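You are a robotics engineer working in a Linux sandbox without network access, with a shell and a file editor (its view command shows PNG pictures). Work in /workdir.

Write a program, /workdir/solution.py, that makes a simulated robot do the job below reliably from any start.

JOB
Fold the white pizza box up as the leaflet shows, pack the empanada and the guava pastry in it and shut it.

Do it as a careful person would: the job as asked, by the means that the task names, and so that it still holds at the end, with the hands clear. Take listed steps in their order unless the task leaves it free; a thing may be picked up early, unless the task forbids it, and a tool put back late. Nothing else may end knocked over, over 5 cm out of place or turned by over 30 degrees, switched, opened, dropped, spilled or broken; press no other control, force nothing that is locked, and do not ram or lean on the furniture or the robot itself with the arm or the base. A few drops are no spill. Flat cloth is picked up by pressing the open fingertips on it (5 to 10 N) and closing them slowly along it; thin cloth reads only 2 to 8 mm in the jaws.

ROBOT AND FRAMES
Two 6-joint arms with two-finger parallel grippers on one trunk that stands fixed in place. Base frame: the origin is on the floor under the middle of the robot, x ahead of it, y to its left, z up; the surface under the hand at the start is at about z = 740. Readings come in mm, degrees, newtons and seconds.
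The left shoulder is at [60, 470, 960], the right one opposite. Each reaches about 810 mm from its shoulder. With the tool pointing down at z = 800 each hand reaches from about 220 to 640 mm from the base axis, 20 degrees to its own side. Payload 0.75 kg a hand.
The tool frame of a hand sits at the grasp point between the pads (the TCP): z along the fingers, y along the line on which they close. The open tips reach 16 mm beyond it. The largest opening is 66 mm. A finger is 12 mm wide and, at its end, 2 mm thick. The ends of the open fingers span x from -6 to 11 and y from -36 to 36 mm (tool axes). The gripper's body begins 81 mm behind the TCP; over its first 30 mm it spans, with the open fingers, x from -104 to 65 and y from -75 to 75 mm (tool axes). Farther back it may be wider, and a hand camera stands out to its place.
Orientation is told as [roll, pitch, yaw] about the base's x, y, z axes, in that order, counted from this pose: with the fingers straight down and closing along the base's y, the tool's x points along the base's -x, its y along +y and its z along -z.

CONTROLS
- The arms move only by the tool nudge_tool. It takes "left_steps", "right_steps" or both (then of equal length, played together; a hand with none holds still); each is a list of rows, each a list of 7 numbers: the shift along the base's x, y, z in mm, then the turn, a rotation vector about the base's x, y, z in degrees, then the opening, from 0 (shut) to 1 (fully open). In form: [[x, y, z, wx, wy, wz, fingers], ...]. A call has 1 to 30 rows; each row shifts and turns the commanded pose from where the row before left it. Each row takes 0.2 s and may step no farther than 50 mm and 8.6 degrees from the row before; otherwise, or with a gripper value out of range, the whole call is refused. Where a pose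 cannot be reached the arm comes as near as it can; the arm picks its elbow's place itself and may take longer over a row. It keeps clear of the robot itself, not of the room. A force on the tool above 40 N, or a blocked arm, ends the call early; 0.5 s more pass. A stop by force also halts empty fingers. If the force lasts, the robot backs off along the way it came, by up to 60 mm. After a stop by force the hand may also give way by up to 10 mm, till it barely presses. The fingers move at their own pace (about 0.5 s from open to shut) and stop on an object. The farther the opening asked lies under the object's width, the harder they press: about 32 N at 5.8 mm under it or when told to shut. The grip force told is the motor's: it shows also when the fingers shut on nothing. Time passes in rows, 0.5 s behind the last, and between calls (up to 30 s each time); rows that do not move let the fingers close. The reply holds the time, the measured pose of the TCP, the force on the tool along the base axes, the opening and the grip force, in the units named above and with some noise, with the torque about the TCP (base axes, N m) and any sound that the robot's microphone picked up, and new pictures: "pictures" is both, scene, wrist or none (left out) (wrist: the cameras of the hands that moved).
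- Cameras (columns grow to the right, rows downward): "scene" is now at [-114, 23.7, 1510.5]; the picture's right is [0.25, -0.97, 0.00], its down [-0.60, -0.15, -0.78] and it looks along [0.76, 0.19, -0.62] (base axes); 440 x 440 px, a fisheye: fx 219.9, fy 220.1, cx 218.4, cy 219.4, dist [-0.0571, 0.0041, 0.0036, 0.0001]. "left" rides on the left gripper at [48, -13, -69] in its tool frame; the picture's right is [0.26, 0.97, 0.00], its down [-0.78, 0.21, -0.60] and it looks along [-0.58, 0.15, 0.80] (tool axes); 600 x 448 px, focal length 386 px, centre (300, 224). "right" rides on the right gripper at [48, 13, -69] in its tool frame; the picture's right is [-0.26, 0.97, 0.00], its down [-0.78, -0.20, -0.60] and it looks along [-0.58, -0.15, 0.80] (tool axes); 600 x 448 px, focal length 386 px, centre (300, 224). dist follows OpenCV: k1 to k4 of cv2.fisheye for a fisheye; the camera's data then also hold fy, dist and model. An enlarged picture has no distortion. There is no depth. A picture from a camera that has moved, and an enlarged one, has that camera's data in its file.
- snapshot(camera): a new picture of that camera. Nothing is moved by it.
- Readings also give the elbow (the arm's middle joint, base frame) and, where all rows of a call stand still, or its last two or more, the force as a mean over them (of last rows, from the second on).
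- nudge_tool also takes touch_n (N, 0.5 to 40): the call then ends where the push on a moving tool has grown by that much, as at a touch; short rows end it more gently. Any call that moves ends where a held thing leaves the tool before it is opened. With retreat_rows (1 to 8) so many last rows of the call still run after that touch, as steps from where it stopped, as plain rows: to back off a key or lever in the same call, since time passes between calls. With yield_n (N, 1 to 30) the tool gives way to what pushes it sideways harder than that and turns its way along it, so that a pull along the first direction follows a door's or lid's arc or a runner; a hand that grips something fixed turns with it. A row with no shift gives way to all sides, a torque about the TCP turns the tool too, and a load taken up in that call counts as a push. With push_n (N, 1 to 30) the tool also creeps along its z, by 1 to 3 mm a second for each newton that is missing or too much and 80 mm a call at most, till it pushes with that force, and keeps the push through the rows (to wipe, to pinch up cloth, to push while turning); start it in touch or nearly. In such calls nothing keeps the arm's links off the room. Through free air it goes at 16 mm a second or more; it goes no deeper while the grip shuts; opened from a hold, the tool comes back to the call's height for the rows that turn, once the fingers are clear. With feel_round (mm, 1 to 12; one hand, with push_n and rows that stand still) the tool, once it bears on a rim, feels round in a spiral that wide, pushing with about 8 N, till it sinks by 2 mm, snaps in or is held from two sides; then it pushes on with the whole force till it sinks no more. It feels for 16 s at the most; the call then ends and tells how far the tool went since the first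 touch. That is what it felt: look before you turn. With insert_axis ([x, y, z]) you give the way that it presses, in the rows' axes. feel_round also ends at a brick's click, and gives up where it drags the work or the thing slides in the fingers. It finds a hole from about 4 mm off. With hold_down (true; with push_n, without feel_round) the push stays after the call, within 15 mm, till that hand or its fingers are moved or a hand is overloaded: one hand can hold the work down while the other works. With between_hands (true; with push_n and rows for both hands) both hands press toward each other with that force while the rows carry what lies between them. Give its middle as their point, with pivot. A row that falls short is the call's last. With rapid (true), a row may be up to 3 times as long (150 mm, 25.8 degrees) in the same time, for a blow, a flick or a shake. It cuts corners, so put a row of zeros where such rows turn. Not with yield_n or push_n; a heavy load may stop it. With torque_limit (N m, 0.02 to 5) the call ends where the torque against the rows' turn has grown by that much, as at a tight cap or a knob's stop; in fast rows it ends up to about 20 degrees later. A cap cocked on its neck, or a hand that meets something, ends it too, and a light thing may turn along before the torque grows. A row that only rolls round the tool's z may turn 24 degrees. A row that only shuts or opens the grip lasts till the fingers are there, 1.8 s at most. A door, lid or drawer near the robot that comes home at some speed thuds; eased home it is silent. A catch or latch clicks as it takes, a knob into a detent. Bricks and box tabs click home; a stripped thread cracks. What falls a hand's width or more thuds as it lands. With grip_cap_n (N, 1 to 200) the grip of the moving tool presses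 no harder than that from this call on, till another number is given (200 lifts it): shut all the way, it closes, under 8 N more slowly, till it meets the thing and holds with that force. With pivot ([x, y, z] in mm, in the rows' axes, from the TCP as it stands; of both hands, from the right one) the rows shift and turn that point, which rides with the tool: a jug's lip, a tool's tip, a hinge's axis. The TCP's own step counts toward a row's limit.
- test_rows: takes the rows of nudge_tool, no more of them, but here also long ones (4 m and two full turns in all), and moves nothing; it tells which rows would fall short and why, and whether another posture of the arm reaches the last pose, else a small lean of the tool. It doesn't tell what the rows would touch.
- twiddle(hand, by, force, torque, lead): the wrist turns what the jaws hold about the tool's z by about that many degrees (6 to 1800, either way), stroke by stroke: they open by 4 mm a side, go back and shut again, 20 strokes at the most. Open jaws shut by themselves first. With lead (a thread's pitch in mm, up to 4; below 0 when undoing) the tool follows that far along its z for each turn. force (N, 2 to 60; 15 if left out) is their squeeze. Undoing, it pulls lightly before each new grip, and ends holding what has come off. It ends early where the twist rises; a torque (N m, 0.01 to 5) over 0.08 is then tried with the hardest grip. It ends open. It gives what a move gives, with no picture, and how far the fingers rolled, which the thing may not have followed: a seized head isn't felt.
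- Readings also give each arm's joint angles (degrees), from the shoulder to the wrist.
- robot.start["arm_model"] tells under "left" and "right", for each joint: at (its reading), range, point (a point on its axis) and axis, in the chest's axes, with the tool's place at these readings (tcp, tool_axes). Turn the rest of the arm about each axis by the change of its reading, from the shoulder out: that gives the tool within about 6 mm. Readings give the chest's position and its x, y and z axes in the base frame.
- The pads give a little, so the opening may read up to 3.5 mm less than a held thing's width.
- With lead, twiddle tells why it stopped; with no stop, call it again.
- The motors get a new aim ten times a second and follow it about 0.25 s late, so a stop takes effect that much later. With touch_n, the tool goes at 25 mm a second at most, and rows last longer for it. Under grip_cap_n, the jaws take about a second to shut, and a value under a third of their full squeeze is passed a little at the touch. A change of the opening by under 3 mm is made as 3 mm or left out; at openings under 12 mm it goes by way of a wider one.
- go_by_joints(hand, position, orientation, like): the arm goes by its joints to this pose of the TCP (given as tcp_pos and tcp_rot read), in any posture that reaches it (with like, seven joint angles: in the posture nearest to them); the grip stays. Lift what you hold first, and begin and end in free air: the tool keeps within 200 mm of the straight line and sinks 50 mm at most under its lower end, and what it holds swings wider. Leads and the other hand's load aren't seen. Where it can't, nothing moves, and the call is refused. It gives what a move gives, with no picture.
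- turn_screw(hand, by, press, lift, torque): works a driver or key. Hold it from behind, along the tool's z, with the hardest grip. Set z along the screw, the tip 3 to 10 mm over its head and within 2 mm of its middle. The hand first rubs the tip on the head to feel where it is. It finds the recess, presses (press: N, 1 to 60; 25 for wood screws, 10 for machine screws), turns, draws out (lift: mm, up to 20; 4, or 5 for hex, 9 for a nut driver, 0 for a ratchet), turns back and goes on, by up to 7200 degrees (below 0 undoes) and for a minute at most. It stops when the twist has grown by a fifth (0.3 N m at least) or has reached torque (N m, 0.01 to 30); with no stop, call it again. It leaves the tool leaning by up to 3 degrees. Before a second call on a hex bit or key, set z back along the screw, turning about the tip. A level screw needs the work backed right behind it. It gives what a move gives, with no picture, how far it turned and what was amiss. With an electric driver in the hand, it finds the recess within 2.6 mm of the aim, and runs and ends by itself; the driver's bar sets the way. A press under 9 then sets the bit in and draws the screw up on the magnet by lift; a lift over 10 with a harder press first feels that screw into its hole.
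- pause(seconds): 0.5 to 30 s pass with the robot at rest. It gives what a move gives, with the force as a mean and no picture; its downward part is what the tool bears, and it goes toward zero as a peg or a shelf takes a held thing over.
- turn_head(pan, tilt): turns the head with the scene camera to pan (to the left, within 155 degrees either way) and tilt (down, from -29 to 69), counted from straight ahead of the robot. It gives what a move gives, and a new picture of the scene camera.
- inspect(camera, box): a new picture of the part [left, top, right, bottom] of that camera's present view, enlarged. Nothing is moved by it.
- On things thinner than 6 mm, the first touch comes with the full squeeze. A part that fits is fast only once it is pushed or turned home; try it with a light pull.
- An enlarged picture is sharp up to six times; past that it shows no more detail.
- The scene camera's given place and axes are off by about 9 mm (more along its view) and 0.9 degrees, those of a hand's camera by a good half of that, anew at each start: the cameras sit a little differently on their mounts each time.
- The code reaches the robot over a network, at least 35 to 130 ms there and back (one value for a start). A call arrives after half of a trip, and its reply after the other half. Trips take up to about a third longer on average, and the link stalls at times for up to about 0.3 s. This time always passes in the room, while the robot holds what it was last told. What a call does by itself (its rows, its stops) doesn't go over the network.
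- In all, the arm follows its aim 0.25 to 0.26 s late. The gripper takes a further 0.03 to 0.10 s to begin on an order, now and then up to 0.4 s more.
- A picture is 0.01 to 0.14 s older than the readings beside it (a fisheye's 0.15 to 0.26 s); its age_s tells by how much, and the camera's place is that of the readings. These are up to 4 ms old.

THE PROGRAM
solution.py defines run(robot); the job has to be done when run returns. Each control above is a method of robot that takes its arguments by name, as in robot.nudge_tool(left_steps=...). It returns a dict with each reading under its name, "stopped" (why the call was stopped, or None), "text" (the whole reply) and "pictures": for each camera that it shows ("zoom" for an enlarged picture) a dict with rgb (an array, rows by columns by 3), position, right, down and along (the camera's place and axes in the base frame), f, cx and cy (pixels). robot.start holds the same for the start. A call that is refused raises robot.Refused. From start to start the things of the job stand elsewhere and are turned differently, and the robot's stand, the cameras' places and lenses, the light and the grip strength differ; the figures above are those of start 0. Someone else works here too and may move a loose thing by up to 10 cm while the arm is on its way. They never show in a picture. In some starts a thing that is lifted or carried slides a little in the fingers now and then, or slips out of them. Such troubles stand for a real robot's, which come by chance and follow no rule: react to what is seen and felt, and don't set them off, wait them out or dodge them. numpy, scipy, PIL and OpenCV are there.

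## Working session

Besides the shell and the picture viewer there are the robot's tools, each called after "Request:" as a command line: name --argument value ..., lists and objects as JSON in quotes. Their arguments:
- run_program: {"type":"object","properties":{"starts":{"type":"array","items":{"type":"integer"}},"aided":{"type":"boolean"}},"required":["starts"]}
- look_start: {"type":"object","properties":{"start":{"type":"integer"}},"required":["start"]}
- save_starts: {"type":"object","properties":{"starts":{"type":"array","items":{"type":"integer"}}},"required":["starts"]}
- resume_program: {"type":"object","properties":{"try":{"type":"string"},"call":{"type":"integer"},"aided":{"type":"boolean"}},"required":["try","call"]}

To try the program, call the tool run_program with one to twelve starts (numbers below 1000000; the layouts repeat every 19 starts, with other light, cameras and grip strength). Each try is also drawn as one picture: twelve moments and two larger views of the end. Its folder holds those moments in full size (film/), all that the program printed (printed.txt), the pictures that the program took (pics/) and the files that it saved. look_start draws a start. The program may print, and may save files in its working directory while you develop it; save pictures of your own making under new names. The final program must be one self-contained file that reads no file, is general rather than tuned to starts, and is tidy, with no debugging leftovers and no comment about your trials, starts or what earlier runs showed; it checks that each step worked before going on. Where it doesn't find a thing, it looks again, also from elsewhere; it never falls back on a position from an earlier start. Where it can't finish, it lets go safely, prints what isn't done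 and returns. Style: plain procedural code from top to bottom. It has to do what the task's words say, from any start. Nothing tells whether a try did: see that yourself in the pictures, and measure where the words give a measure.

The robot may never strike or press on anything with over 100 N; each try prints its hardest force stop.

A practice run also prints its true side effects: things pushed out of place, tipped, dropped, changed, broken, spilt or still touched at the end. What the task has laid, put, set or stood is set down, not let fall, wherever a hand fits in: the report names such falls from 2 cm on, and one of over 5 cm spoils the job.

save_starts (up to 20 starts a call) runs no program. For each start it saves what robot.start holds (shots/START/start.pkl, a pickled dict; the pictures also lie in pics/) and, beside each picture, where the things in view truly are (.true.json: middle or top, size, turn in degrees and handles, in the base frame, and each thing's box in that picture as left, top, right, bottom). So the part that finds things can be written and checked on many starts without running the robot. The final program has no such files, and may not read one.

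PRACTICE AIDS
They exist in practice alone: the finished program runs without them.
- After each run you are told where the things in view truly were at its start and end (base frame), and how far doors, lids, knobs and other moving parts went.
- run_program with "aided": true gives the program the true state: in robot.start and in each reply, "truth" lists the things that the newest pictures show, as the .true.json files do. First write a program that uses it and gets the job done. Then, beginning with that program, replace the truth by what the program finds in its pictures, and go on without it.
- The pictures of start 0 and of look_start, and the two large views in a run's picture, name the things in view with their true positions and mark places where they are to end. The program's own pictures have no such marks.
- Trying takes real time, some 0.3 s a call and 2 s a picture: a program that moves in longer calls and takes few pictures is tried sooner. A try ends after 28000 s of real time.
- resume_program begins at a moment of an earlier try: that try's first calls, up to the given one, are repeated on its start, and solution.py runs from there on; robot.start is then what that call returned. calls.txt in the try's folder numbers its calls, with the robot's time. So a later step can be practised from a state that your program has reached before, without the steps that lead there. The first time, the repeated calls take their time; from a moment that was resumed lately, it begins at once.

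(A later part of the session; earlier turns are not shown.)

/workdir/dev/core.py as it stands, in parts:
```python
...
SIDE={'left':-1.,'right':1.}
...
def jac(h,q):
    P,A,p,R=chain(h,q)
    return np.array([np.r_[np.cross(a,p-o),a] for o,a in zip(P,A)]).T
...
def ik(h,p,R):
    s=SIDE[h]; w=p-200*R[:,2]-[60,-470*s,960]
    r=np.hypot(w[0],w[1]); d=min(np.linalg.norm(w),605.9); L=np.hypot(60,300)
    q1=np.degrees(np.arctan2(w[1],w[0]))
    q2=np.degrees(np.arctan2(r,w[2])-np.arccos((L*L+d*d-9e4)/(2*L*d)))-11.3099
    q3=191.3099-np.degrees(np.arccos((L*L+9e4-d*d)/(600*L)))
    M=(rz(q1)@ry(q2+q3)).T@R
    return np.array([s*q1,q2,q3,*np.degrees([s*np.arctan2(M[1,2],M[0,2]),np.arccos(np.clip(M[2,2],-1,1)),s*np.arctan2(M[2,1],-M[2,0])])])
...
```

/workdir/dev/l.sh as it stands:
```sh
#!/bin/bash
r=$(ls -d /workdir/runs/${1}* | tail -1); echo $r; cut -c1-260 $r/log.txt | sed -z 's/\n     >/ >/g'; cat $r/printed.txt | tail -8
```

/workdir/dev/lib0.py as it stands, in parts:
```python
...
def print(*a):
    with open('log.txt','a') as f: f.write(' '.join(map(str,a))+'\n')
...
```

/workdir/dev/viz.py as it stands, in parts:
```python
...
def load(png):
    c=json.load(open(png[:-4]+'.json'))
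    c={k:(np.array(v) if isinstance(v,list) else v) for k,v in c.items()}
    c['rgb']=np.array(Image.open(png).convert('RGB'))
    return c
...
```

Request:
resume_program --try "025_start9" --call 24 --aided true

```text
start 9: the program ran to its end; ended at 140 s after 53 calls; force stops 0; side effects: takeout is still touched; picture: runs/026_start9/film.png
truly, at the start (base frame, mm): white pizza box middle [366.0, 150.0, 741.0], turned -13.0 degrees; empanada middle [306.0, -184.0, 755.0], turned -84.0 degrees; white pizza box inside top [367.0, 152.0, 743.0], turned -13.0 degrees; guava pastry middle [406.0, -183.0, 755.0], turned -94.0 degrees; small baking sheet middle [356.0, -184.0, 744.0], turned -90.0 degrees; white pizza box inner wall middle [330.0, -11.0, 741.0], turned to 0.0 degrees (shut 90.0, open 0.0); white pizza box wall top middle [336.0, 16.0, 741.0], turned to -0.0 degrees (shut 90.0, open 0.0); white pizza box front wall middle [342.0, 42.0, 741.0], turned to -0.0 degrees (shut 90.0, open 0.0); white pizza box right front ear middle [444.0, 17.0, 741.0], turned to -0.0 degrees (shut 90.0, open 0.0); white pizza box left side middle [263.0, 174.0, 741.0], turned to 0.0 degrees (shut 90.0, open 0.0); white pizza box left front ear middle [239.0, 64.0, 741.0], turned to -0.0 degrees (shut 90.0, open 0.0); white pizza box back wall middle [391.0, 258.0, 741.0], turned to -0.0 degrees (shut 90.0, open 0.0); white pizza box right side middle [469.0, 127.0, 741.0], turned to 0.0 degrees (shut 90.0, open 0.0); white pizza box left back ear middle [288.0, 281.0, 741.0], turned to 0.0 degrees (shut 90.0, open 0.0); white pizza box right back ear middle [494.0, 235.0, 741.0], turned to 0.0 degrees (shut 90.0, open 0.0); white pizza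 box lid middle [414.0, 361.0, 741.0], turned to 0.0 degrees (shut 90.0, open 0.0)
truly, at the end (base frame, mm): white pizza box middle [404.0, 141.0, 741.0], turned -2.0 degrees; empanada middle [306.0, -184.0, 755.0], turned -84.0 degrees; white pizza box inside top [404.0, 143.0, 743.0], turned -2.0 degrees; guava pastry middle [406.0, -183.0, 755.0], turned -94.0 degrees; white pizza box front wall middle [399.0, 31.0, 742.0], turned to 1.0 degrees (shut 90.0, open 0.0); white pizza box wall top middle [398.0, 5.0, 745.0], turned to 61.0 degrees (shut 90.0, open 0.0); white pizza box inner wall middle [398.0, -7.0, 769.0], turned to 0.9 degrees (shut 90.0, open 0.0); white pizza box back wall middle [409.0, 252.0, 741.0], turned to 0.2 degrees (shut 90.0, open 0.0); white pizza box right front ear middle [487.0, 25.0, 765.0], turned to -1.0 degrees (shut 90.0, open 0.0); white pizza box right back ear middle [496.0, 248.0, 765.0], turned to 0.5 degrees (shut 90.0, open 0.0); white pizza box right side middle [492.0, 138.0, 765.0], turned to 75.3 degrees (shut 90.0, open 0.0); white pizza box left front ear middle [294.0, 34.0, 742.0], turned to 1.1 degrees (shut 90.0, open 0.0); white pizza box left back ear middle [304.0, 256.0, 742.0], turned to 1.0 degrees (shut 90.0, open 0.0); white pizza box left side middle [299.0, 146.0, 742.0], turned to 0.2 degrees (shut 90.0, open 0.0); white pizza box lid middle [414.0, 358.0, 742.0], turned to -0.2 degrees (shut 90.0, open 0.0); white pizza box right lid wing middle [509.0, 357.0, 742.0], turned to 0.2 degrees (shut 90.0, open 0.0)
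truly, parts that move: white pizza box inner wall turns from 90 (shut) to 0 (open) degrees: 0 at the start, 0 to 13.4 on the way, 0.9 at the end; white pizza box wall top turns from 90 (shut) to 0 (open) degrees: -0 at the start, -0.6 to 87.2 on the way, 61 at the end; white pizza box front wall turns from 90 (shut) to 0 (open) degrees: -0 at the start, -2 to 2.3 on the way, 1 at the end; white pizza box right front ear turns from 90 (shut) to 0 (open) degrees: -0 at the start, -4.8 to 14.5 on the way, -1 at the end; white pizza box left side turns from 90 (shut) to 0 (open) degrees: 0 at the start, 0 to 3.9 on the way, 0.2 at the end; white pizza box left front ear turns from 90 (shut) to 0 (open) degrees: -0 at the start, -0 to 1.2 on the way, 1.1 at the end; white pizza box back wall turns from 90 (shut) to 0 (open) degrees: -0 at the start, -0.1 to 0.6 on the way, 0.2 at the end; white pizza box right side turns from 90 (shut) to 0 (open) degrees: 0 at the start, 0 to 137 on the way, 75.3 at the end
```

```bash
cd /workdir; dev/l.sh
```

```text
/workdir/runs/026_start9
TRUE [399.6 151.4   0.1] 5 > box (404, 148, 742, 0.0, 0) RS=75.5 RBE=-0.8 RFE=-0.8 WT=0.8
27 pre l at -136.7,34.8,21.1 err 1.3,-0.2,1.1 F 0,1,3 w66 r340 
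27 pre r at -1.0,-56.6,1.5 err -1.0,-1.6,-1.4 F -1,-3,20 w0 r566  > box (404, 148, 741, 0.0, 0) RS=75.4 RBE=-0.8 RFE=-0.8 WT=0.8
28 land l at -138.8,36.6,0.8 err -0.8,1.6,0.3 F -1,3,16 w66 r337  > box (404, 148, 741, 0.0, 0) RS=75.4 RBE=-0.8 RFE=-0.8 WT=0.8
29 push l at -130.8,35.0,0.8 err -1.8,0.0,0.3 F -17,10,11 w66 r343  > box (405, 148, 741, 0.0, 0) RS=75.4 RBE=-0.8 RFE=-0.8 WT=0.8
30 tap l at -128.6,35.9,4.3 err 2.2,0.9,-1.7 F -0,-5,-9 w66 r344  > box (406, 148, 741, -1.0, 0) LS=3.9 RS=75.4 RBE=-0.8 RFE=-0.8 WT=0.8
31 out l at -136.7,36.0,0.8 err -0.9,1.0,-0.1 F -1,-0,19 w66 r339  > box (406, 148, 741, -1.0, 0) LS=1.0 RS=75.3 RBE=-0.8 RFE=-0.8 WT=0.8
32 push l at -127.1,35.7,1.6 err 2.7,0.7,0.8 F -11,5,2 w66 r343  > box (408, 148, 741, -2.0, 0) LS=0.9 RS=75.3 RBE=-0.8 RFE=-0.8 WT=0.8
33 lift l at -105.4,33.4,37.1 err 7.8,-1.6,3.0 F -2,2,-7 w66 r356  > box (409, 147, 741, -2.0, 0) RS=75.3 RBE=-0.8 RFE=-0.8 WT=0.8
34 over l at -42.7,32.3,16.3 err 2.5,-2.7,-0.2 F -5,3,2 w66 r400  > box (409, 147, 741, -2.0, 0) RS=75.3 RBE=-0.8 RFE=-0.8 WT=0.8
35 off l at -115.8,36.9,21.0 err -0.9,1.9,-4.2 F 3,-2,2 w66 r352  > box (409, 147, 741, -2.0, 0) RS=75.3 RBE=-0.8 RFE=-0.8 WT=0.8
TRUE [404.6 150.4  -2. ] 5
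37 pinch l at -81.3,33.8,21.9 err 1.2,-1.2,0.9 F -2,4,3 w0 r377 
37 pinch r at -0.6,-55.5,64.7 err 2.5,-1.3,-5.3 F 2,2,-5 w0 r567  > box (406, 143, 741, -3.0, 0) RS=75.2 RBE=-0.8 RFE=-0.8 WT=0.8
38 carry l at -82.2,35.7,18.9 err 0.4,0.7,-2.1 F 0,2,3 w0 r370  > box (406, 143, 741, -3.0, 0) RS=75.2 RBE=-0.8 RFE=-0.8 WT=0.8
39 let l at -84.5,33.3,68.5 err 0.5,-1.7,-1.5 F 1,2,-5 w40 r375  > box (406, 143, 741, -3.0, 0) RS=75.2 RBE=-0.8 RFE=-0.8 WT=0.8
TRUE [401.4 146.2  -2.3] 5 > box (406, 143, 741, -3.0, 0) RS=75.2 RBE=-0.8 RFE=-0.8 WT=0.8
42 hold l at -0.9,51.2,3.4 err -0.9,1.2,0.5 F -2,4,24 w0 r400 
42 hold r at 0.7,-49.2,68.3 err 0.4,0.7,-1.7 F 1,1,-1 w0 r568  > box (406, 143, 741, -3.0, 0) RS=75.2 RBE=-0.8 RFE=-0.8 WT=0.8
43 ear r at 117.6,-115.2,48.5 err 0.6,0.4,3.5 F 2,3,3 w0 r579  > box (407, 143, 741, -3.0, 0) RS=75.2 RBE=-0.8 RFE=-0.8 WT=0.8
44 ear r at 84.2,-83.0,55.1 err 25.9,-14.3,10.1 F -2,-20,9 w0 r584  > box (412, 147, 742, 0.0, 0) RS=103.2 LBE=0.7 RBE=-0.8 RFE=14.5 BW=0.6 FW=-2.0 WT=0.8 IW=1.3
45 off r at 67.4,-105.5,88.7 err 4.2,0.5,-3.3 F 0,-0,-5 w0 r558  > box (407, 143, 741, -3.0, 0) RS=77.0 LBE=1.4 RBE=-1.0 RFE=0.8 IW=1.2
46 ear r at -117.6,-116.7,44.3 err -0.6,-1.0,-0.7 F -1,-6,1 w0 r494  > box (407, 143, 741, -3.0, 0) RS=75.4 LBE=1.4 RBE=-1.0 RFE=0.8 IW=1.2
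47 ear r at -57.6,-67.1,47.9 err 0.7,1.6,2.9 F -5,-10,3 w0 r565  > box (407, 143, 741, -3.0, 0) RS=75.4 LBE=1.4 RBE=-1.0 RFE=0.8 IW=1.2
48 off r at -62.7,-107.8,86.9 err 0.5,-1.9,-5.1 F 2,4,-5 w0 r532  > box (407, 143, 741, -3.0, 0) RS=75.4 LBE=1.4 RBE=-1.0 RFE=0.8 IW=1.2
49 hold l at 1.2,50.2,65.1 err 1.2,0.2,-4.9 F 3,-2,-3 w0 r406 
49 hold r at -0.1,-41.2,1.4 err -0.1,-1.2,-1.5 F -8,-15,21 w0 r574  > box (406, 145, 741, -3.0, 0) RS=75.4 LBE=1.3 RBE=-1.0 RFE=0.8 IW=1.1
50 ear l at 118.0,116.0,44.5 err 1.0,0.4,-0.5 F 0,0,3 w0 r444  > box (406, 145, 741, -3.0, 0) RS=75.4 LBE=1.3 RBE=-1.0 RFE=0.8 IW=1.1
51 ear l at 63.8,67.4,49.6 err 5.5,-1.3,4.6 F -4,5,4 w0 r413  > box (406, 145, 741, -3.0, 0) RS=121.6 LBE=1.1 RBE=1.4 LFE=1.2 RFE=-1.2 FW=1.1 WT=-0.6 IW=0.9
52 off l at 64.5,105.4,90.8 err 1.3,-0.6,-1.2 F -2,1,-6 w0 r401  > box (405, 145, 741, -2.0, 0) RS=76.7 LBE=1.1 RBE=0.6 LFE=1.2 RFE=-1.2 FW=1.0 WT=-0.6 IW=0.9
53 ear l at -117.9,116.7,44.1 err -0.9,1.0,-0.9 F 2,-1,4 w0 r309  > box (405, 145, 741, -2.0, 0) RS=75.4 LBE=1.1 RBE=0.6 LFE=1.2 RFE=-1.2 FW=1.0 WT=-0.6 IW=0.9
54 ear l at -57.4,67.4,44.5 err 0.8,-1.3,-0.5 F -7,5,2 w0 r387  > box (405, 145, 741, -2.0, 0) RS=75.4 LBE=1.1 RBE=0.6 LFE=1.2 RFE=-1.2 FW=1.0 WT=-0.6 IW=0.9
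55 off l at -61.9,105.4,90.6 err 1.3,-0.6,-1.4 F -1,-1,-6 w0 r367  > box (405, 145, 741, -2.0, 0) RS=75.4 LBE=1.1 RBE=0.6 LFE=1.2 RFE=-1.2 FW=1.0 WT=-0.6 IW=0.9
TRUE [400.6 148.4  -2. ] 5 > box (405, 145, 741, -2.0, 0) RS=75.4 LBE=1.1 RBE=0.6 LFE=1.2 RFE=-1.2 FW=1.0 WT=-0.6 IW=0.9
58 pre l at -1.7,51.1,3.0 err -1.7,1.1,0.1 F 0,3,31 w0 r397 
58 pre r at 0.8,-195.1,21.8 err 0.8,-0.1,1.8 F -4,-6,2 w66 r532  > box (404, 142, 741, -2.0, 0) RS=75.3 LBE=1.1 RBE=0.6 LFE=1.1 RFE=-1.2 FW=0.8 WT=-0.6 IW=0.9
59 land r at -0.7,-196.3,-1.9 err -0.7,-1.3,-2.4 F 2,2,9 w66 r531  > box (404, 142, 741, -2.0, 0) RS=75.3 LBE=1.1 RBE=0.6 LFE=1.1 RFE=-1.2 FW=0.8 WT=-0.6 IW=0.9
60 push r at -1.8,-188.8,-1.7 err -1.8,-2.8,-2.2 F -11,-22,5 w66 r538  > box (404, 142, 741, -2.0, 0) RS=75.3 LBE=1.1 RBE=0.6 LFE=1.1 RFE=-1.2 FW=0.5 WT=-0.6 IW=0.7
61 tap r at -2.3,-189.2,1.7 err -2.3,-0.4,-4.3 F 12,10,-5 w66 r537  > box (404, 142, 741, -2.0, 0) RS=75.3 LBE=1.1 RBE=0.6 LFE=1.1 RFE=-1.2 FW=2.1 WT=0.5 IW=0.7
62 out r at -1.6,-193.0,-2.0 err -1.6,0.9,-0.2 F -1,1,13 w66 r532  > box (404, 142, 741, -2.0, 0) RS=75.3 LBE=1.1 RBE=0.6 LFE=1.1 RFE=-1.2 FW=1.0 WT=0.5 IW=0.7
63 push r at -1.0,-188.6,-1.8 err -1.0,-0.8,-0.0 F -6,-16,8 w66 r538  > box (404, 142, 741, -2.0, 0) RS=75.3 LBE=1.1 RBE=0.6 LFE=1.1 RFE=-1.2 FW=1.0 WT=0.5 IW=0.7
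64 lift r at -1.5,-178.0,30.7 err -1.5,-1.6,-7.8 F 9,9,-7 w66 r500  > box (404, 142, 741, -2.0, 0) RS=75.3 LBE=1.1 RBE=0.6 LFE=1.1 RFE=-1.2 FW=2.3 WT=23.3 IW=13.4
65 slide r at 1.7,-129.9,44.6 err 1.7,0.1,2.6 F -9,-10,3 w66 r504  > box (404, 142, 741, -2.0, 0) RS=75.3 LBE=1.1 RBE=0.6 LFE=1.1 RFE=-1.1 FW=2.2 WT=87.2 IW=11.5
66 up r at 0.8,-84.5,38.7 err 0.8,2.5,3.7 F -8,-10,1 w66 r538  > box (404, 142, 741, -2.0, 0) RS=75.3 LBE=1.1 RBE=0.5 LFE=1.1 RFE=-1.1 FW=1.0 WT=61.0 IW=1.0
67 off r at 1.2,-199.0,67.6 err 1.2,1.0,-2.4 F 8,9,-3 w66 r455  > box (404, 142, 741, -2.0, 0) RS=75.3 LBE=1.1 RBE=0.5 LFE=1.1 RFE=-1.1 FW=1.0 WT=61.0 IW=1.0 > box (404, 142, 741, -2.0, 0) RS=75.3 LBE=1.1 RBE=0.5 LFE=1.1 RFE=-1.1 FW=1.0 WT=61.0 IW=1.0
69 roll r at 0.8,-118.0,55.9 err 0.8,2.0,2.9 F -7,-9,3 w41 r508  > box (404, 142, 741, -2.0, 0) RS=75.3 LBE=1.0 RBE=0.5 LFE=1.1 RFE=-1.1 FW=1.0 WT=61.0 IW=1.0
70 roll r at 1.5,-94.0,49.1 err 1.5,2.0,3.1 F -9,-10,3 w41 r528  > box (404, 142, 741, -2.0, 0) RS=75.3 LBE=1.0 RBE=0.5 LFE=1.1 RFE=-1.1 FW=1.0 WT=61.0 IW=1.0
71 roll r at 0.8,-86.3,36.6 err 0.8,1.7,2.6 F -10,-14,2 w41 r567  > box (404, 142, 741, -2.0, 0) RS=75.3 LBE=1.0 RBE=0.5 LFE=1.1 RFE=-1.1 FW=1.0 WT=61.0 IW=0.9
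72 roll r at -3.3,-93.9,24.1 err -3.3,-5.9,2.1 F -10,-16,2 w29 r602  > box (404, 142, 741, -2.0, 0) RS=75.3 LBE=1.0 RBE=0.5 LFE=1.1 RFE=-1.0 FW=1.0 WT=61.0 IW=0.9
   text: ['right hand out of reach, approached as far as the arm can: row 1 (row 1: joint 2 at its end (1 is at the shoulder); short by 4.0 mm and 2.0 degrees)']
73 roll r at -5.5,-92.8,13.4 err 0.0,0.0,0.0 F 6,10,-0 w20 r602  > box (404, 142, 741, -2.0, 0) RS=75.3 LBE=1.0 RBE=0.5 LFE=1.1 RFE=-1.0 FW=1.0 WT=61.0 IW=0.9
   text: ['right hand out of reach, approached as far as the arm can: row 1 (row 1: joint 2 at its end (1 is at the shoulder); short by 4.0 mm and 2.0 degrees)']
74 shut r at -7.6,-87.6,17.0 err 0.0,0.0,0.0 F 5,6,0 w0 r602  > box (404, 141, 741, -2.0, 0) RS=75.3 LBE=1.0 RBE=0.5 LFE=1.1 RFE=-1.0 FW=1.0 WT=61.0 IW=0.9
   text: ['right hand out of reach, approached as far as the arm can: row 1 (row 1: joint 2 at its end (1 is at the shoulder); short by 6.0 mm and 3.0 degrees)']
75 open r at -12.6,-98.6,12.1 err 0.0,0.0,0.0 F -2,-3,-1 w33 r602  > box (404, 141, 741, -2.0, 0) RS=75.3 LBE=1.0 RBE=0.5 LFE=1.1 RFE=-1.0 FW=1.0 WT=61.0 IW=0.9
TRUE [399.6 144.4  -2. ] 5 > box (404, 141, 741, -2.0, 0) RS=75.3 LBE=1.0 RBE=0.5 LFE=1.1 RFE=-1.0 FW=1.0 WT=61.0 IW=0.9
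```

```bash
cd /workdir/dev; cat > a12.py <<'E'
import pickle,glob,numpy as np,sys
exec(open('/workdir/dev/core.py').read())
np.set_printoptions(precision=2,suppress=True,linewidth=200)
rows=[]
for run in sys.argv[1:]:
    last={}
    for f in sorted(glob.glob(f'/workdir/runs/{run}_*/st_*.pkl'),key=lambda f:int(f.split('_')[-1][:-4])):
        st=pickle.load(open(f,'rb'))
        for h,a in st['arm'].items():
            if h in last and np.allclose(last[h],a['cmd'][0]): continue
            last[h]=a['cmd'][0]
            if a['push'].any() or a.get('lost'): continue
            q=a['q']; qc=ik(h,*a['cmd']); J=jac(h,q)
            e=q+a['off']-ik(h,*a['goal'])
            if abs(e).max()>2.5 : continue
            rows.append((h,qc-q,a['dirn'],J[2],e,run,st['n']))
for j in range(6):
  for h in SIDE:
    d=[(r[1][j],r[2][j],r[3][j],r[4][j]) for r in rows if abs(r[2][j])>.95 and r[0]==h]; d=np.array(d)
    A=np.c_[d[:,1],d[:,2],d[:,1]*abs(d[:,2])/400] if j in(1,) else np.c_[d[:,1],d[:,2]] if j in(2,4,3) else d[:,1:2]
    x=np.linalg.lstsq(A,d[:,0],rcond=None)[0]
    print(j,h,len(d),np.round(x,4),'rms',np.std(d[:,0]-A@x).round(2),'now',np.sqrt(np.mean(d[:,3]**2)).round(2),'err+',np.median(d[d[:,1]>0,3]).round(2),'err-',np.median(d[d[:,1]<0,3]).round(2))
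for r in rows[-45:]: print(r[5],r[6],r[0][0],'dirn',r[2],'e',r[4],'Jz %.0f'%r[3][1])
E
python3 a12.py 020 021 024 025 026
```

```text
0 left 31 [0.17] rms 0.11 now 0.12 err+ 0.01 err- -0.06
0 right 11 [0.34] rms 0.64 now 0.68 err+ 0.01 err- -0.06
1 left 33 [0.36 0.   0.68] rms 0.23 now 0.44 err+ 0.16 err- 0.6
1 right 14 [-0.53  0.    1.24] rms 0.1 now 0.39 err+ -0.14 err- 0.52
2 left 34 [0.5 0. ] rms 0.36 now 0.37 err+ 0.02 err- -0.18
2 right 13 [0.26 0.  ] rms 0.45 now 0.63 err+ 0.23 err- -0.42
3 left 24 [0.18 0.01] rms 0.12 now 0.16 err+ -0.01 err- -0.1
3 right 14 [0.28 0.  ] rms 0.36 now 0.36 err+ -0.0 err- -0.02
4 left 32 [0.28 0.  ] rms 0.27 now 0.31 err+ -0.1 err- -0.22
4 right 14 [0.1 0. ] rms 0.37 now 0.43 err+ 0.14 err- -0.2
5 left 28 [0.2] rms 0.19 now 0.2 err+ -0.07 err- -0.04
5 right 13 [0.1] rms 0.22 now 0.25 err+ 0.17 err- -0.12
021 25 l dirn [-1.  1. -1. -1.  1. -1.] e [-0.06  0.49 -0.57 -0.02  0.24 -0.36] Jz -505
021 26 l dirn [ 1. -1.  1.  1. -1.  1.] e [ 0.06  0.49 -0.08 -0.23 -0.52  0.03] Jz -466
021 27 l dirn [-1.  1. -1. -1.  1. -1.] e [ 0.14  0.03  0.12 -0.37 -0.09  0.28] Jz -504
021 28 l dirn [ 0.98 -0.62  1.    0.77 -1.    0.71] e [-0.08 -0.43  0.01  0.03 -0.68 -0.1 ] Jz -451
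021 29 l dirn [-1.    1.   -1.   -1.    0.85 -1.  ] e [ 0.02  0.55 -0.91 -0.17  0.56  0.02] Jz -506
021 30 l dirn [ 0.98 -0.62  1.    0.77 -1.    0.71] e [-0.17 -0.22  0.06  0.05 -0.61 -0.2 ] Jz -450
021 32 l dirn [-1.    1.   -1.   -1.    0.85 -1.  ] e [-0.08  0.29 -0.32 -0.17  0.13  0.09] Jz -505
024 12 l dirn [ 0.22  0.6   0.6   0.6  -0.6  -0.6 ] e [-0.04  0.42 -0.49  0.2   0.41 -0.26] Jz -503
024 19 l dirn [ 1.    1.    1.    1.   -1.    0.77] e [-0.41 -0.3  -0.59 -0.05  0.03  0.09] Jz -431
024 20 l dirn [-0.6 -1.  -1.  -1.   1.   1. ] e [ 0.08  0.65 -0.17 -0.3  -0.08 -0.09] Jz -454
025 20 l dirn [-1.  1. -1. -1.  1. -1.] e [-0.1   0.25 -0.39 -0.02  0.32  0.03] Jz -485
025 20 r dirn [ 0.03 -0.13 -0.13  0.13  0.13 -0.13] e [-0.    0.31  0.04  0.39 -0.27 -0.37] Jz -626
025 22 l dirn [ 0.6 -0.6  0.6 -0.6 -0.6  0.6] e [-0.02  0.94 -0.59  0.09  0.41 -0.32] Jz -461
025 23 l dirn [-0.57  1.   -0.37 -0.55 -0.44 -0.61] e [ 0.11  0.3  -0.14 -0.36 -0.12  0.1 ] Jz -512
025 24 l dirn [-1.   -1.   -1.   -0.44  1.    0.31] e [-0.08  0.61 -0.17 -0.04 -0.26  0.04] Jz -514
026 25 l dirn [-1.   -1.   -1.   -0.44  1.    0.31] e [-0.08  0.61 -0.17 -0.04 -0.26  0.04] Jz -514
026 25 r dirn [ 0.03 -0.13 -0.13  0.13  0.13 -0.13] e [-0.01  0.18  0.13  0.36 -0.45 -0.39] Jz -627
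026 27 l dirn [ 0.13  0.36  0.36 -0.36 -0.36  0.36] e [-0.05 -0.06 -0.23 -0.13  0.32 -0.05] Jz -368
026 34 l dirn [-1.  1. -1. -1. -1. -1.] e [-0.01  0.3  -0.51  0.03 -0.24 -0.07] Jz -436
026 35 l dirn [ 1.  1.  1. -1. -1.  1.] e [-0.06  0.64  0.07 -0.08 -0.21 -0.18] Jz -381
026 37 l dirn [-0.6  0.6 -0.6  0.6  0.6 -0.6] e [-0.09  0.06 -0.37  0.28  0.23 -0.46] Jz -391
026 37 r dirn [-0.08 -0.6  -0.6  -0.6   0.6   0.6 ] e [-0.21  0.51  0.02 -0.08 -0.44  0.  ] Jz -654
026 38 l dirn [ 0.54  0.93  0.36 -0.72 -0.71  0.7 ] e [-0.04  0.29  0.05 -0.2  -0.26  0.09] Jz -381
026 39 l dirn [ 1. -1. -1.  1.  1. -1.] e [ 0.1   0.36 -0.19 -0.1  -0.34  0.24] Jz -382
026 42 r dirn [ 0. -0. -0.  0.  0. -0.] e [-0.05  0.27 -0.14  0.24 -0.22 -0.17] Jz -654
026 43 r dirn [-0.36  1.    1.   -1.   -1.    0.95] e [-0.05 -0.39  0.22  0.14 -0.2  -0.25] Jz -679
026 44 r dirn [ 1.   1.  -1.   1.   1.  -0.6] e [-2.24 -0.22 -1.39 -1.17  1.27 -0.17] Jz -683
026 45 r dirn [-1. -1. -1.  1.  1. -1.] e [-0.35  1.   -1.32  0.41  0.34 -0.41] Jz -654
026 46 r dirn [ 0.36  1.    1.    1.   -1.   -1.  ] e [-0.02 -0.09  0.38  0.25 -0.22 -0.27] Jz -550
026 47 r dirn [ 1.  1. -1. -1.  1.  1.] e [ 0.05 -0.06 -0.42 -0.21  0.15  0.43] Jz -620
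026 48 r dirn [-0.13 -1.    0.35 -1.    1.    1.  ] e [-0.16  0.47  0.07  0.08  0.03 -0.05] Jz -580
026 49 l dirn [-0.   -0.03 -0.03 -0.03  0.03  0.03] e [-0.01  0.89 -0.43 -0.25 -0.1   0.26] Jz -444
026 50 l dirn [-0.36  1.    1.   -0.91 -1.    0.98] e [-0.07  0.21 -0.33 -0.04  0.25 -0.05] Jz -522
026 51 l dirn [ 1.  1. -1. -1.  1.  1.] e [-0.22 -0.2  -0.49 -0.14 -0.46 -0.33] Jz -495
026 52 l dirn [-1. -1. -1.  1.  1. -1.] e [-0.07  0.31 -0.22  0.3  -0.24 -0.36] Jz -478
026 53 l dirn [ 0.36  1.    1.    1.   -1.   -1.  ] e [-0.07  0.11  0.12 -0.01  0.02 -0.31] Jz -313
026 54 l dirn [ 1.   1.  -1.  -0.7  1.   1. ] e [ 0.18  0.28 -0.43 -0.35  0.18  0.42] Jz -391
026 55 l dirn [-1. -1. -1. -1.  1.  1.] e [-0.03  0.46 -0.4  -0.01  0.09 -0.09] Jz -364
026 58 r dirn [-0.13  0.36  0.36  0.36 -0.36 -0.36] e [-0.14 -0.14 -0.09  0.21  0.2  -0.27] Jz -563
026 65 r dirn [ 1.  1. -1. -1.  1.  1.] e [-0.1  -0.19 -0.17 -0.31  0.12  0.18] Jz -602
026 66 r dirn [ 1.  1. -1. -1.  1.  1.] e [ 0.06 -0.07 -0.5  -0.03  0.14 -0.01] Jz -641
026 67 r dirn [-1. -1.  1.  1. -1. -1.] e [-0.06  0.57 -0.5   0.07  0.07  0.27] Jz -542
026 69 r dirn [ 1.  1. -1. -1.  1.  1.] e [-0.02  0.02 -0.56 -0.01  0.4   0.17] Jz -604
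026 70 r dirn [ 1.  1. -1. -1.  1.  1.] e [ 0.02 -0.05 -0.42 -0.09 -0.05  0.35] Jz -626
026 71 r dirn [ 1.  1. -1. -1.  1.  1.] e [ 0.01 -0.24  0.08  0.16 -0.42  0.11] Jz -639
```

```bash
cd /workdir/dev; ls; wc -l *.py; cat core.py
```

```text
a1.py
a10.py
a11.py
a12.py
a2.py
a3.py
a4.py
a5.py
a6.py
a7.py
a8.py
a9.py
cal.py
core.py
dry.py
e1.py
e2.py
e3.py
e4.py
e5.py
e6.py
e7.py
fit12.pkl
fold.py
kin.py
l.sh
lib0.py
m.py
mk.sh
see.py
viz.py
   31 a1.py
    7 a10.py
   10 a11.py
   23 a12.py
   26 a2.py
   57 a3.py
   32 a4.py
   26 a5.py
   45 a6.py
   34 a7.py
   21 a8.py
   24 a9.py
   25 cal.py
  164 core.py
   48 dry.py
   22 e1.py
   18 e2.py
   29 e3.py
   21 e4.py
   16 e5.py
   13 e6.py
   12 e7.py
   73 fold.py
   27 kin.py
   77 lib0.py
   10 m.py
  129 see.py
   34 viz.py
 1054 total
import pickle
import numpy as np
import cv2
from scipy.ndimage import map_coordinates
from scipy.optimize import least_squares
from scipy.spatial.transform import Rotation
np.set_printoptions(precision=1,suppress=True,linewidth=200)
def log(*a):
    with open('log.txt','a') as f: f.write(' '.join(map(str,a))+'\n')
SIDE={'left':-1.,'right':1.}
DOWN=np.diag([-1.,1,-1])
def rv(v): return Rotation.from_rotvec(np.asarray(v,float),degrees=True).as_matrix()
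def to_rv(M): return Rotation.from_matrix(M).as_rotvec(degrees=True)
def rz(a):
    c,s=np.cos(np.radians(a)),np.sin(np.radians(a)); return np.array([[c,-s,0],[s,c,0],[0,0,1]])
def ry(a):
    c,s=np.cos(np.radians(a)),np.sin(np.radians(a)); return np.array([[c,0,s],[0,1,0],[-s,0,c]])
def rx(a):
    c,s=np.cos(np.radians(a)),np.sin(np.radians(a)); return np.array([[1,0,0],[0,c,-s],[0,s,c]])
def chain(h,q):
    s=SIDE[h]; p0=np.array([60,-470*s,960.])
    A=rz(s*q[0]); B=A@ry(q[1]); p1=p0+B@[60,0,300]
    C=B@ry(q[2]); p2=p1+300*C[:,2]
    D=C@rz(s*q[3]); R=D@ry(q[4])@rz(s*q[5])
    return [p0,p0,p1,p2,p2,p2],[s*A[:,2],A[:,1],A[:,1],s*C[:,2],D[:,1],s*R[:,2]],p2+200*R[:,2],R
def fk(h,q): return chain(h,q)[2:]
def jac(h,q):
    P,A,p,R=chain(h,q)
    return np.array([np.r_[np.cross(a,p-o),a] for o,a in zip(P,A)]).T
def reach(h,p,R): return np.linalg.norm(p-200*R[:,2]-[60,-470*SIDE[h],960])
def ik(h,p,R):
    s=SIDE[h]; w=p-200*R[:,2]-[60,-470*s,960]
    r=np.hypot(w[0],w[1]); d=min(np.linalg.norm(w),605.9); L=np.hypot(60,300)
    q1=np.degrees(np.arctan2(w[1],w[0]))
    q2=np.degrees(np.arctan2(r,w[2])-np.arccos((L*L+d*d-9e4)/(2*L*d)))-11.3099
    q3=191.3099-np.degrees(np.arccos((L*L+9e4-d*d)/(600*L)))
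    M=(rz(q1)@ry(q2+q3)).T@R
    return np.array([s*q1,q2,q3,*np.degrees([s*np.arctan2(M[1,2],M[0,2]),np.arccos(np.clip(M[2,2],-1,1)),s*np.arctan2(M[2,1],-M[2,0])])])
DRY=None
class S: pass
class Arm: pass
STIFF=np.array([170,210,450,75,190,17])*1e3
DEAD=np.array([.18,.93,.55,.25,.3,.22])
def read_pose(r,h): return np.array(r[h+'_tcp_pos'],float),Rotation.from_euler('xyz',r[h+'_tcp_rot'],degrees=True).as_matrix()@DOWN
def call(name,**kw):
    r=getattr(S.robot,name)(**kw); S.n+=1
    if 'left_tcp_pos' in r:
        S.r=r
        for h,a in S.arm.items(): a.q=ik(h,*read_pose(r,h))
    return r
def init(robot):
    S.robot=robot; S.r=robot.start; S.n=0; S.arm={h:Arm() for h in SIDE}
    for h,a in S.arm.items():
        a.q=ik(h,*read_pose(S.r,h)); a.off=np.zeros(6); a.trim=np.zeros(6); a.dirn=np.zeros(6); a.grip=1.; a.push=np.zeros(3)
def save(name=None):
    pickle.dump({k:(v if k!='arm' else {h:vars(a) for h,a in v.items()}) for k,v in vars(S).items() if not k.startswith('_') and k not in('robot','r')},open(f'st_{S.n}.pkl','wb'))
def restore(robot,run,n=None):
    import glob
    S.robot=robot; S.r=robot.start
    path=run if n is None else glob.glob(f'/workdir/runs/{run}_*/st_{n}.pkl')[0]
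    for k,v in pickle.load(open(path,'rb')).items():
        if k=='arm':
            S.arm={h:Arm() for h in v}
            for h in v: vars(S.arm[h]).update(v[h])
        else: setattr(S,k,v)
def pose(h): return fk(h,S.arm[h].q+S.arm[h].off)
def jump(h,p,R):
    a=S.arm[h]; a.cmd=fk(h,ik(h,np.array(p,float),R)-a.off); a.goal=(np.array(p,float),R); a.push=np.zeros(3)
    r=call('go_by_joints',hand=h,position=[float(x) for x in a.cmd[0]],orientation=[float(x) for x in Rotation.from_matrix(a.cmd[1]@DOWN).as_euler('xyz',degrees=True)],like=[float(x) for x in np.insert(ik(h,*a.cmd),2,0)])
    show('jump',[h])
def show(tag,hs):
    for h in hs:
        a=S.arm[h]; p,R=pose(h); t=p+R@a.tip if hasattr(a,'tip') else p; g=a.goal[0]+a.goal[1]@a.tip if hasattr(a,'tip') else a.goal[0]
        f=lambda x,k=1:','.join('%.*f'%(k,y) for y in x)
        log(S.n,tag,h[0],'at',f(S.B.T@(t-S.c)),'err',f(S.B.T@(t-g)),'F',f(S.B.T@np.array(S.r[h+'_wrist_force']),0),'w%.0f'%S.r[h+'_grip_width'],'r%.0f'%reach(h,p,R),'STOP' if S.r['stopped'] else '')
def loaded(h,p,R,push):
    q=ik(h,p,R); return q+np.degrees(jac(h,q).T@np.r_[push,np.cross(R@S.arm[h].tip,push)]/STIFF)
def tip(h):
    p,R=pose(h); return S.B.T@(p+R@S.arm[h].tip-S.c)
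def go(tag='',left=None,right=None,step=25,turn=6,n=1,**kw):
    """targets: (tcp position, axes, grip, push offset[, point in the tool that goes straight])"""
    T={h:(t if isinstance(t,list) else [t]) for h,t in(('left',left),('right',right)) if t is not None}
    way={h:[] for h in T}; last={h:(*S.arm[h].goal,S.arm[h].grip,S.arm[h].push) for h in T}
    for i in range(max(len(t) for t in T.values())):
        k=n; nxt={}
        for h,t in T.items():
            p,R,g,push,tp=nxt[h]=t[min(i,len(t)-1)]
            p0,R0=last[h][:2]; S.arm[h].tip=tp
            k=max(k,int(np.ceil(max(np.linalg.norm(p+R@tp-p0-R0@tp)/step,np.linalg.norm(to_rv(R@R0.T))/turn)-1e-6)))
        for h,(p,R,g,push,tp) in nxt.items():
            p0,R0,g0,push0=last[h]; w=to_rv(R@R0.T)
            for f in np.arange(1,k+1)/k:
                Rf=rv(w*f)@R0
                way[h].append(((p0+R0@tp)*(1-f)+(p+R@tp)*f-Rf@tp,Rf,g,push0*(1-f)+push*f))
            last[h]=(p,R,g,push)
    if DRY: DRY(tag,way)
    rows={}; fast=3 if kw.get('rapid') else 1
    for h,w in way.items():
        a=S.arm[h]; rows[h]=[]; q0=a.q+a.off if not a.push.any() else loaded(h,*a.goal,a.push)
        for p,R,g,push in w:
            q=loaded(h,p,R,push); a.dirn=np.clip(a.dirn*.6+(q-q0)/.12,-1,1) if not push.any() else np.clip(a.dirn+(q-q0)/.12,-1,1); q0=q
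            qc=q-a.off+DEAD*a.dirn+.0021*jac(h,q)[2]
            pc,Rc=fk(h,qc)
            d,t=pc-a.cmd[0],to_rv(Rc@a.cmd[1].T); f=1/max(1,np.linalg.norm(d)/49.5/fast,np.linalg.norm(t)/8.5/fast)
            rows[h].append([*map(float,d*f),*map(float,t*f),float(g)]); a.cmd=(a.cmd[0]+d*f,rv(t*f)@a.cmd[1])
        a.goal=(p,R); a.grip=g; a.push=push
    pics=kw.pop('pictures','none')
    for h in rows: rows[h]+=[[0,0,0,0,0,0,rows[h][-1][6]]]*kw.get('rest',0)
    kw.pop('rest',0); N=len(rows[h])
    for i in range(0,N,30):
        r=call('nudge_tool',**{h+'_steps':rows[h][i:i+30] for h in rows},pictures=pics if i+30>=N else 'none',**kw)
        extra=[l for l in r['text'].split('\n') if not l.startswith(('stops so','left_','right_','t:','chest','head','left joints','right joints'))]
        if extra: log('   text:',extra)
        if r['stopped'] or 'now the measured' in r['text'] or 'out of reach' in r['text']:
            for h in rows:
                a=S.arm[h]; a.cmd=fk(h,a.q+.0021*jac(h,a.q)[2]); a.goal=pose(h); a.push=np.zeros(3); a.lost=True
            break
    if tag: show(tag,T)
    if tag: angles(r)
    save()
    if r['stopped'] and not kw.get('touch_n'): raise Exception('stopped')
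    return r
def project(c,P):
    d=np.asarray(P,float)-c['position']
    x,y,z=d@c['right'],d@c['down'],d@c['along']
    if c.get('model')=='fisheye':
        r=np.hypot(x,y)+1e-9; th=np.arctan2(r,z); k=c['dist']
        td=th*(1+k[0]*th**2+k[1]*th**4+k[2]*th**6+k[3]*th**8)
        return np.stack([c['cx']+c['f']*td*x/r,c['cy']+c['fy']*td*y/r],-1)
    z=np.maximum(z,1.)
    return np.stack([c['cx']+c['f']*x/z,c['cy']+c['f']*y/z],-1)
def head(pan,tilt): S.scene=dict(call('turn_head',pan=pan,tilt=tilt)['pictures']['scene'],rgb=None)
def zoom(P,half=36):
    u,v=project(S.scene,P)
    r=call('inspect',camera='scene',box=[int(u-half),int(v-half),int(u+half),int(v+half)])
    angles(r)
    return r['pictures']['zoom']
def snap(h):
    r=call('snapshot',camera=h); angles(r); return r['pictures'][h]
SHORT={'left side':'LS','right side':'RS','left back ear':'LBE','right back ear':'RBE','left front ear':'LFE','right front ear':'RFE','back wall':'BW','front wall':'FW','wall top':'WT','inner wall':'IW','lid':'LID','lid flap':'FLAP','left lid wing':'LW','right lid wing':'RW'}
def things(r): return {x['name']:x for x in r.get('truth') or []}
def angles(r):
    T=things(r); b=T.get('white pizza box')
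    if T: log('     >','box',b and (*map(int,b['centre']),b['yaw'],b['tilt']),' '.join(f"{k}={T[m]['now']:.1f}" if m in T else k+'?' for n,k in SHORT.items() for m in ['white pizza box '+n] if m in T and abs(T[m]['now'])>.45))
def W(u,v,z): return S.c+S.B@np.array([u,v,z],float)
def aim(lean,toward,roll):
    """the fingers lean by `lean` degrees toward the bearing `toward` in the box frame; roll is the hand's yaw before leaning"""
    return S.B@rv(rz(toward)@[0,-lean,0])@rz(roll)@DOWN
def at(P,R,g=0,side=0,push=(0,0,0),depth=0):
    tp=np.array([3.4,side*33*g,16.-depth])
    return (W(*P)-R@tp,R,g,S.B@np.array(push,float),tp)
def truth_box(off=(-4.8,3.0,.4)):
    r=call('snapshot',camera='scene'); S.scene=dict(r['pictures']['scene'],rgb=None); T=things(r); P,Q=[[0,0]],[T['white pizza box']['centre'][:2]] if 'white pizza box' in T else None
    if Q is None: P,Q=[],[]
    for n,p in(('left side',(-81.5,0)),('right side',(81.5,0)),('front wall',(0,-86.3)),('back wall',(0,86.3))):
        if 'white pizza box '+n in T: P.append(p); Q.append(T['white pizza box '+n]['pivot'][:2])
    P,Q=np.array(P,float)@[1,1j],np.array(Q,float)@[1,1j]
    a=np.angle(((Q-Q.mean())*np.conj(P-P.mean())).sum()); c=Q.mean()-P.mean()*np.exp(1j*a)
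    set_box(np.array([c.real,c.imag,np.degrees(a)])+off); log('TRUE',S.box,len(P)); save()
def shots(h='both'):
    zoom(W(0,40,30),50)
    for k in SIDE:
        if h in(k,'both'): snap(k)
    save()
```

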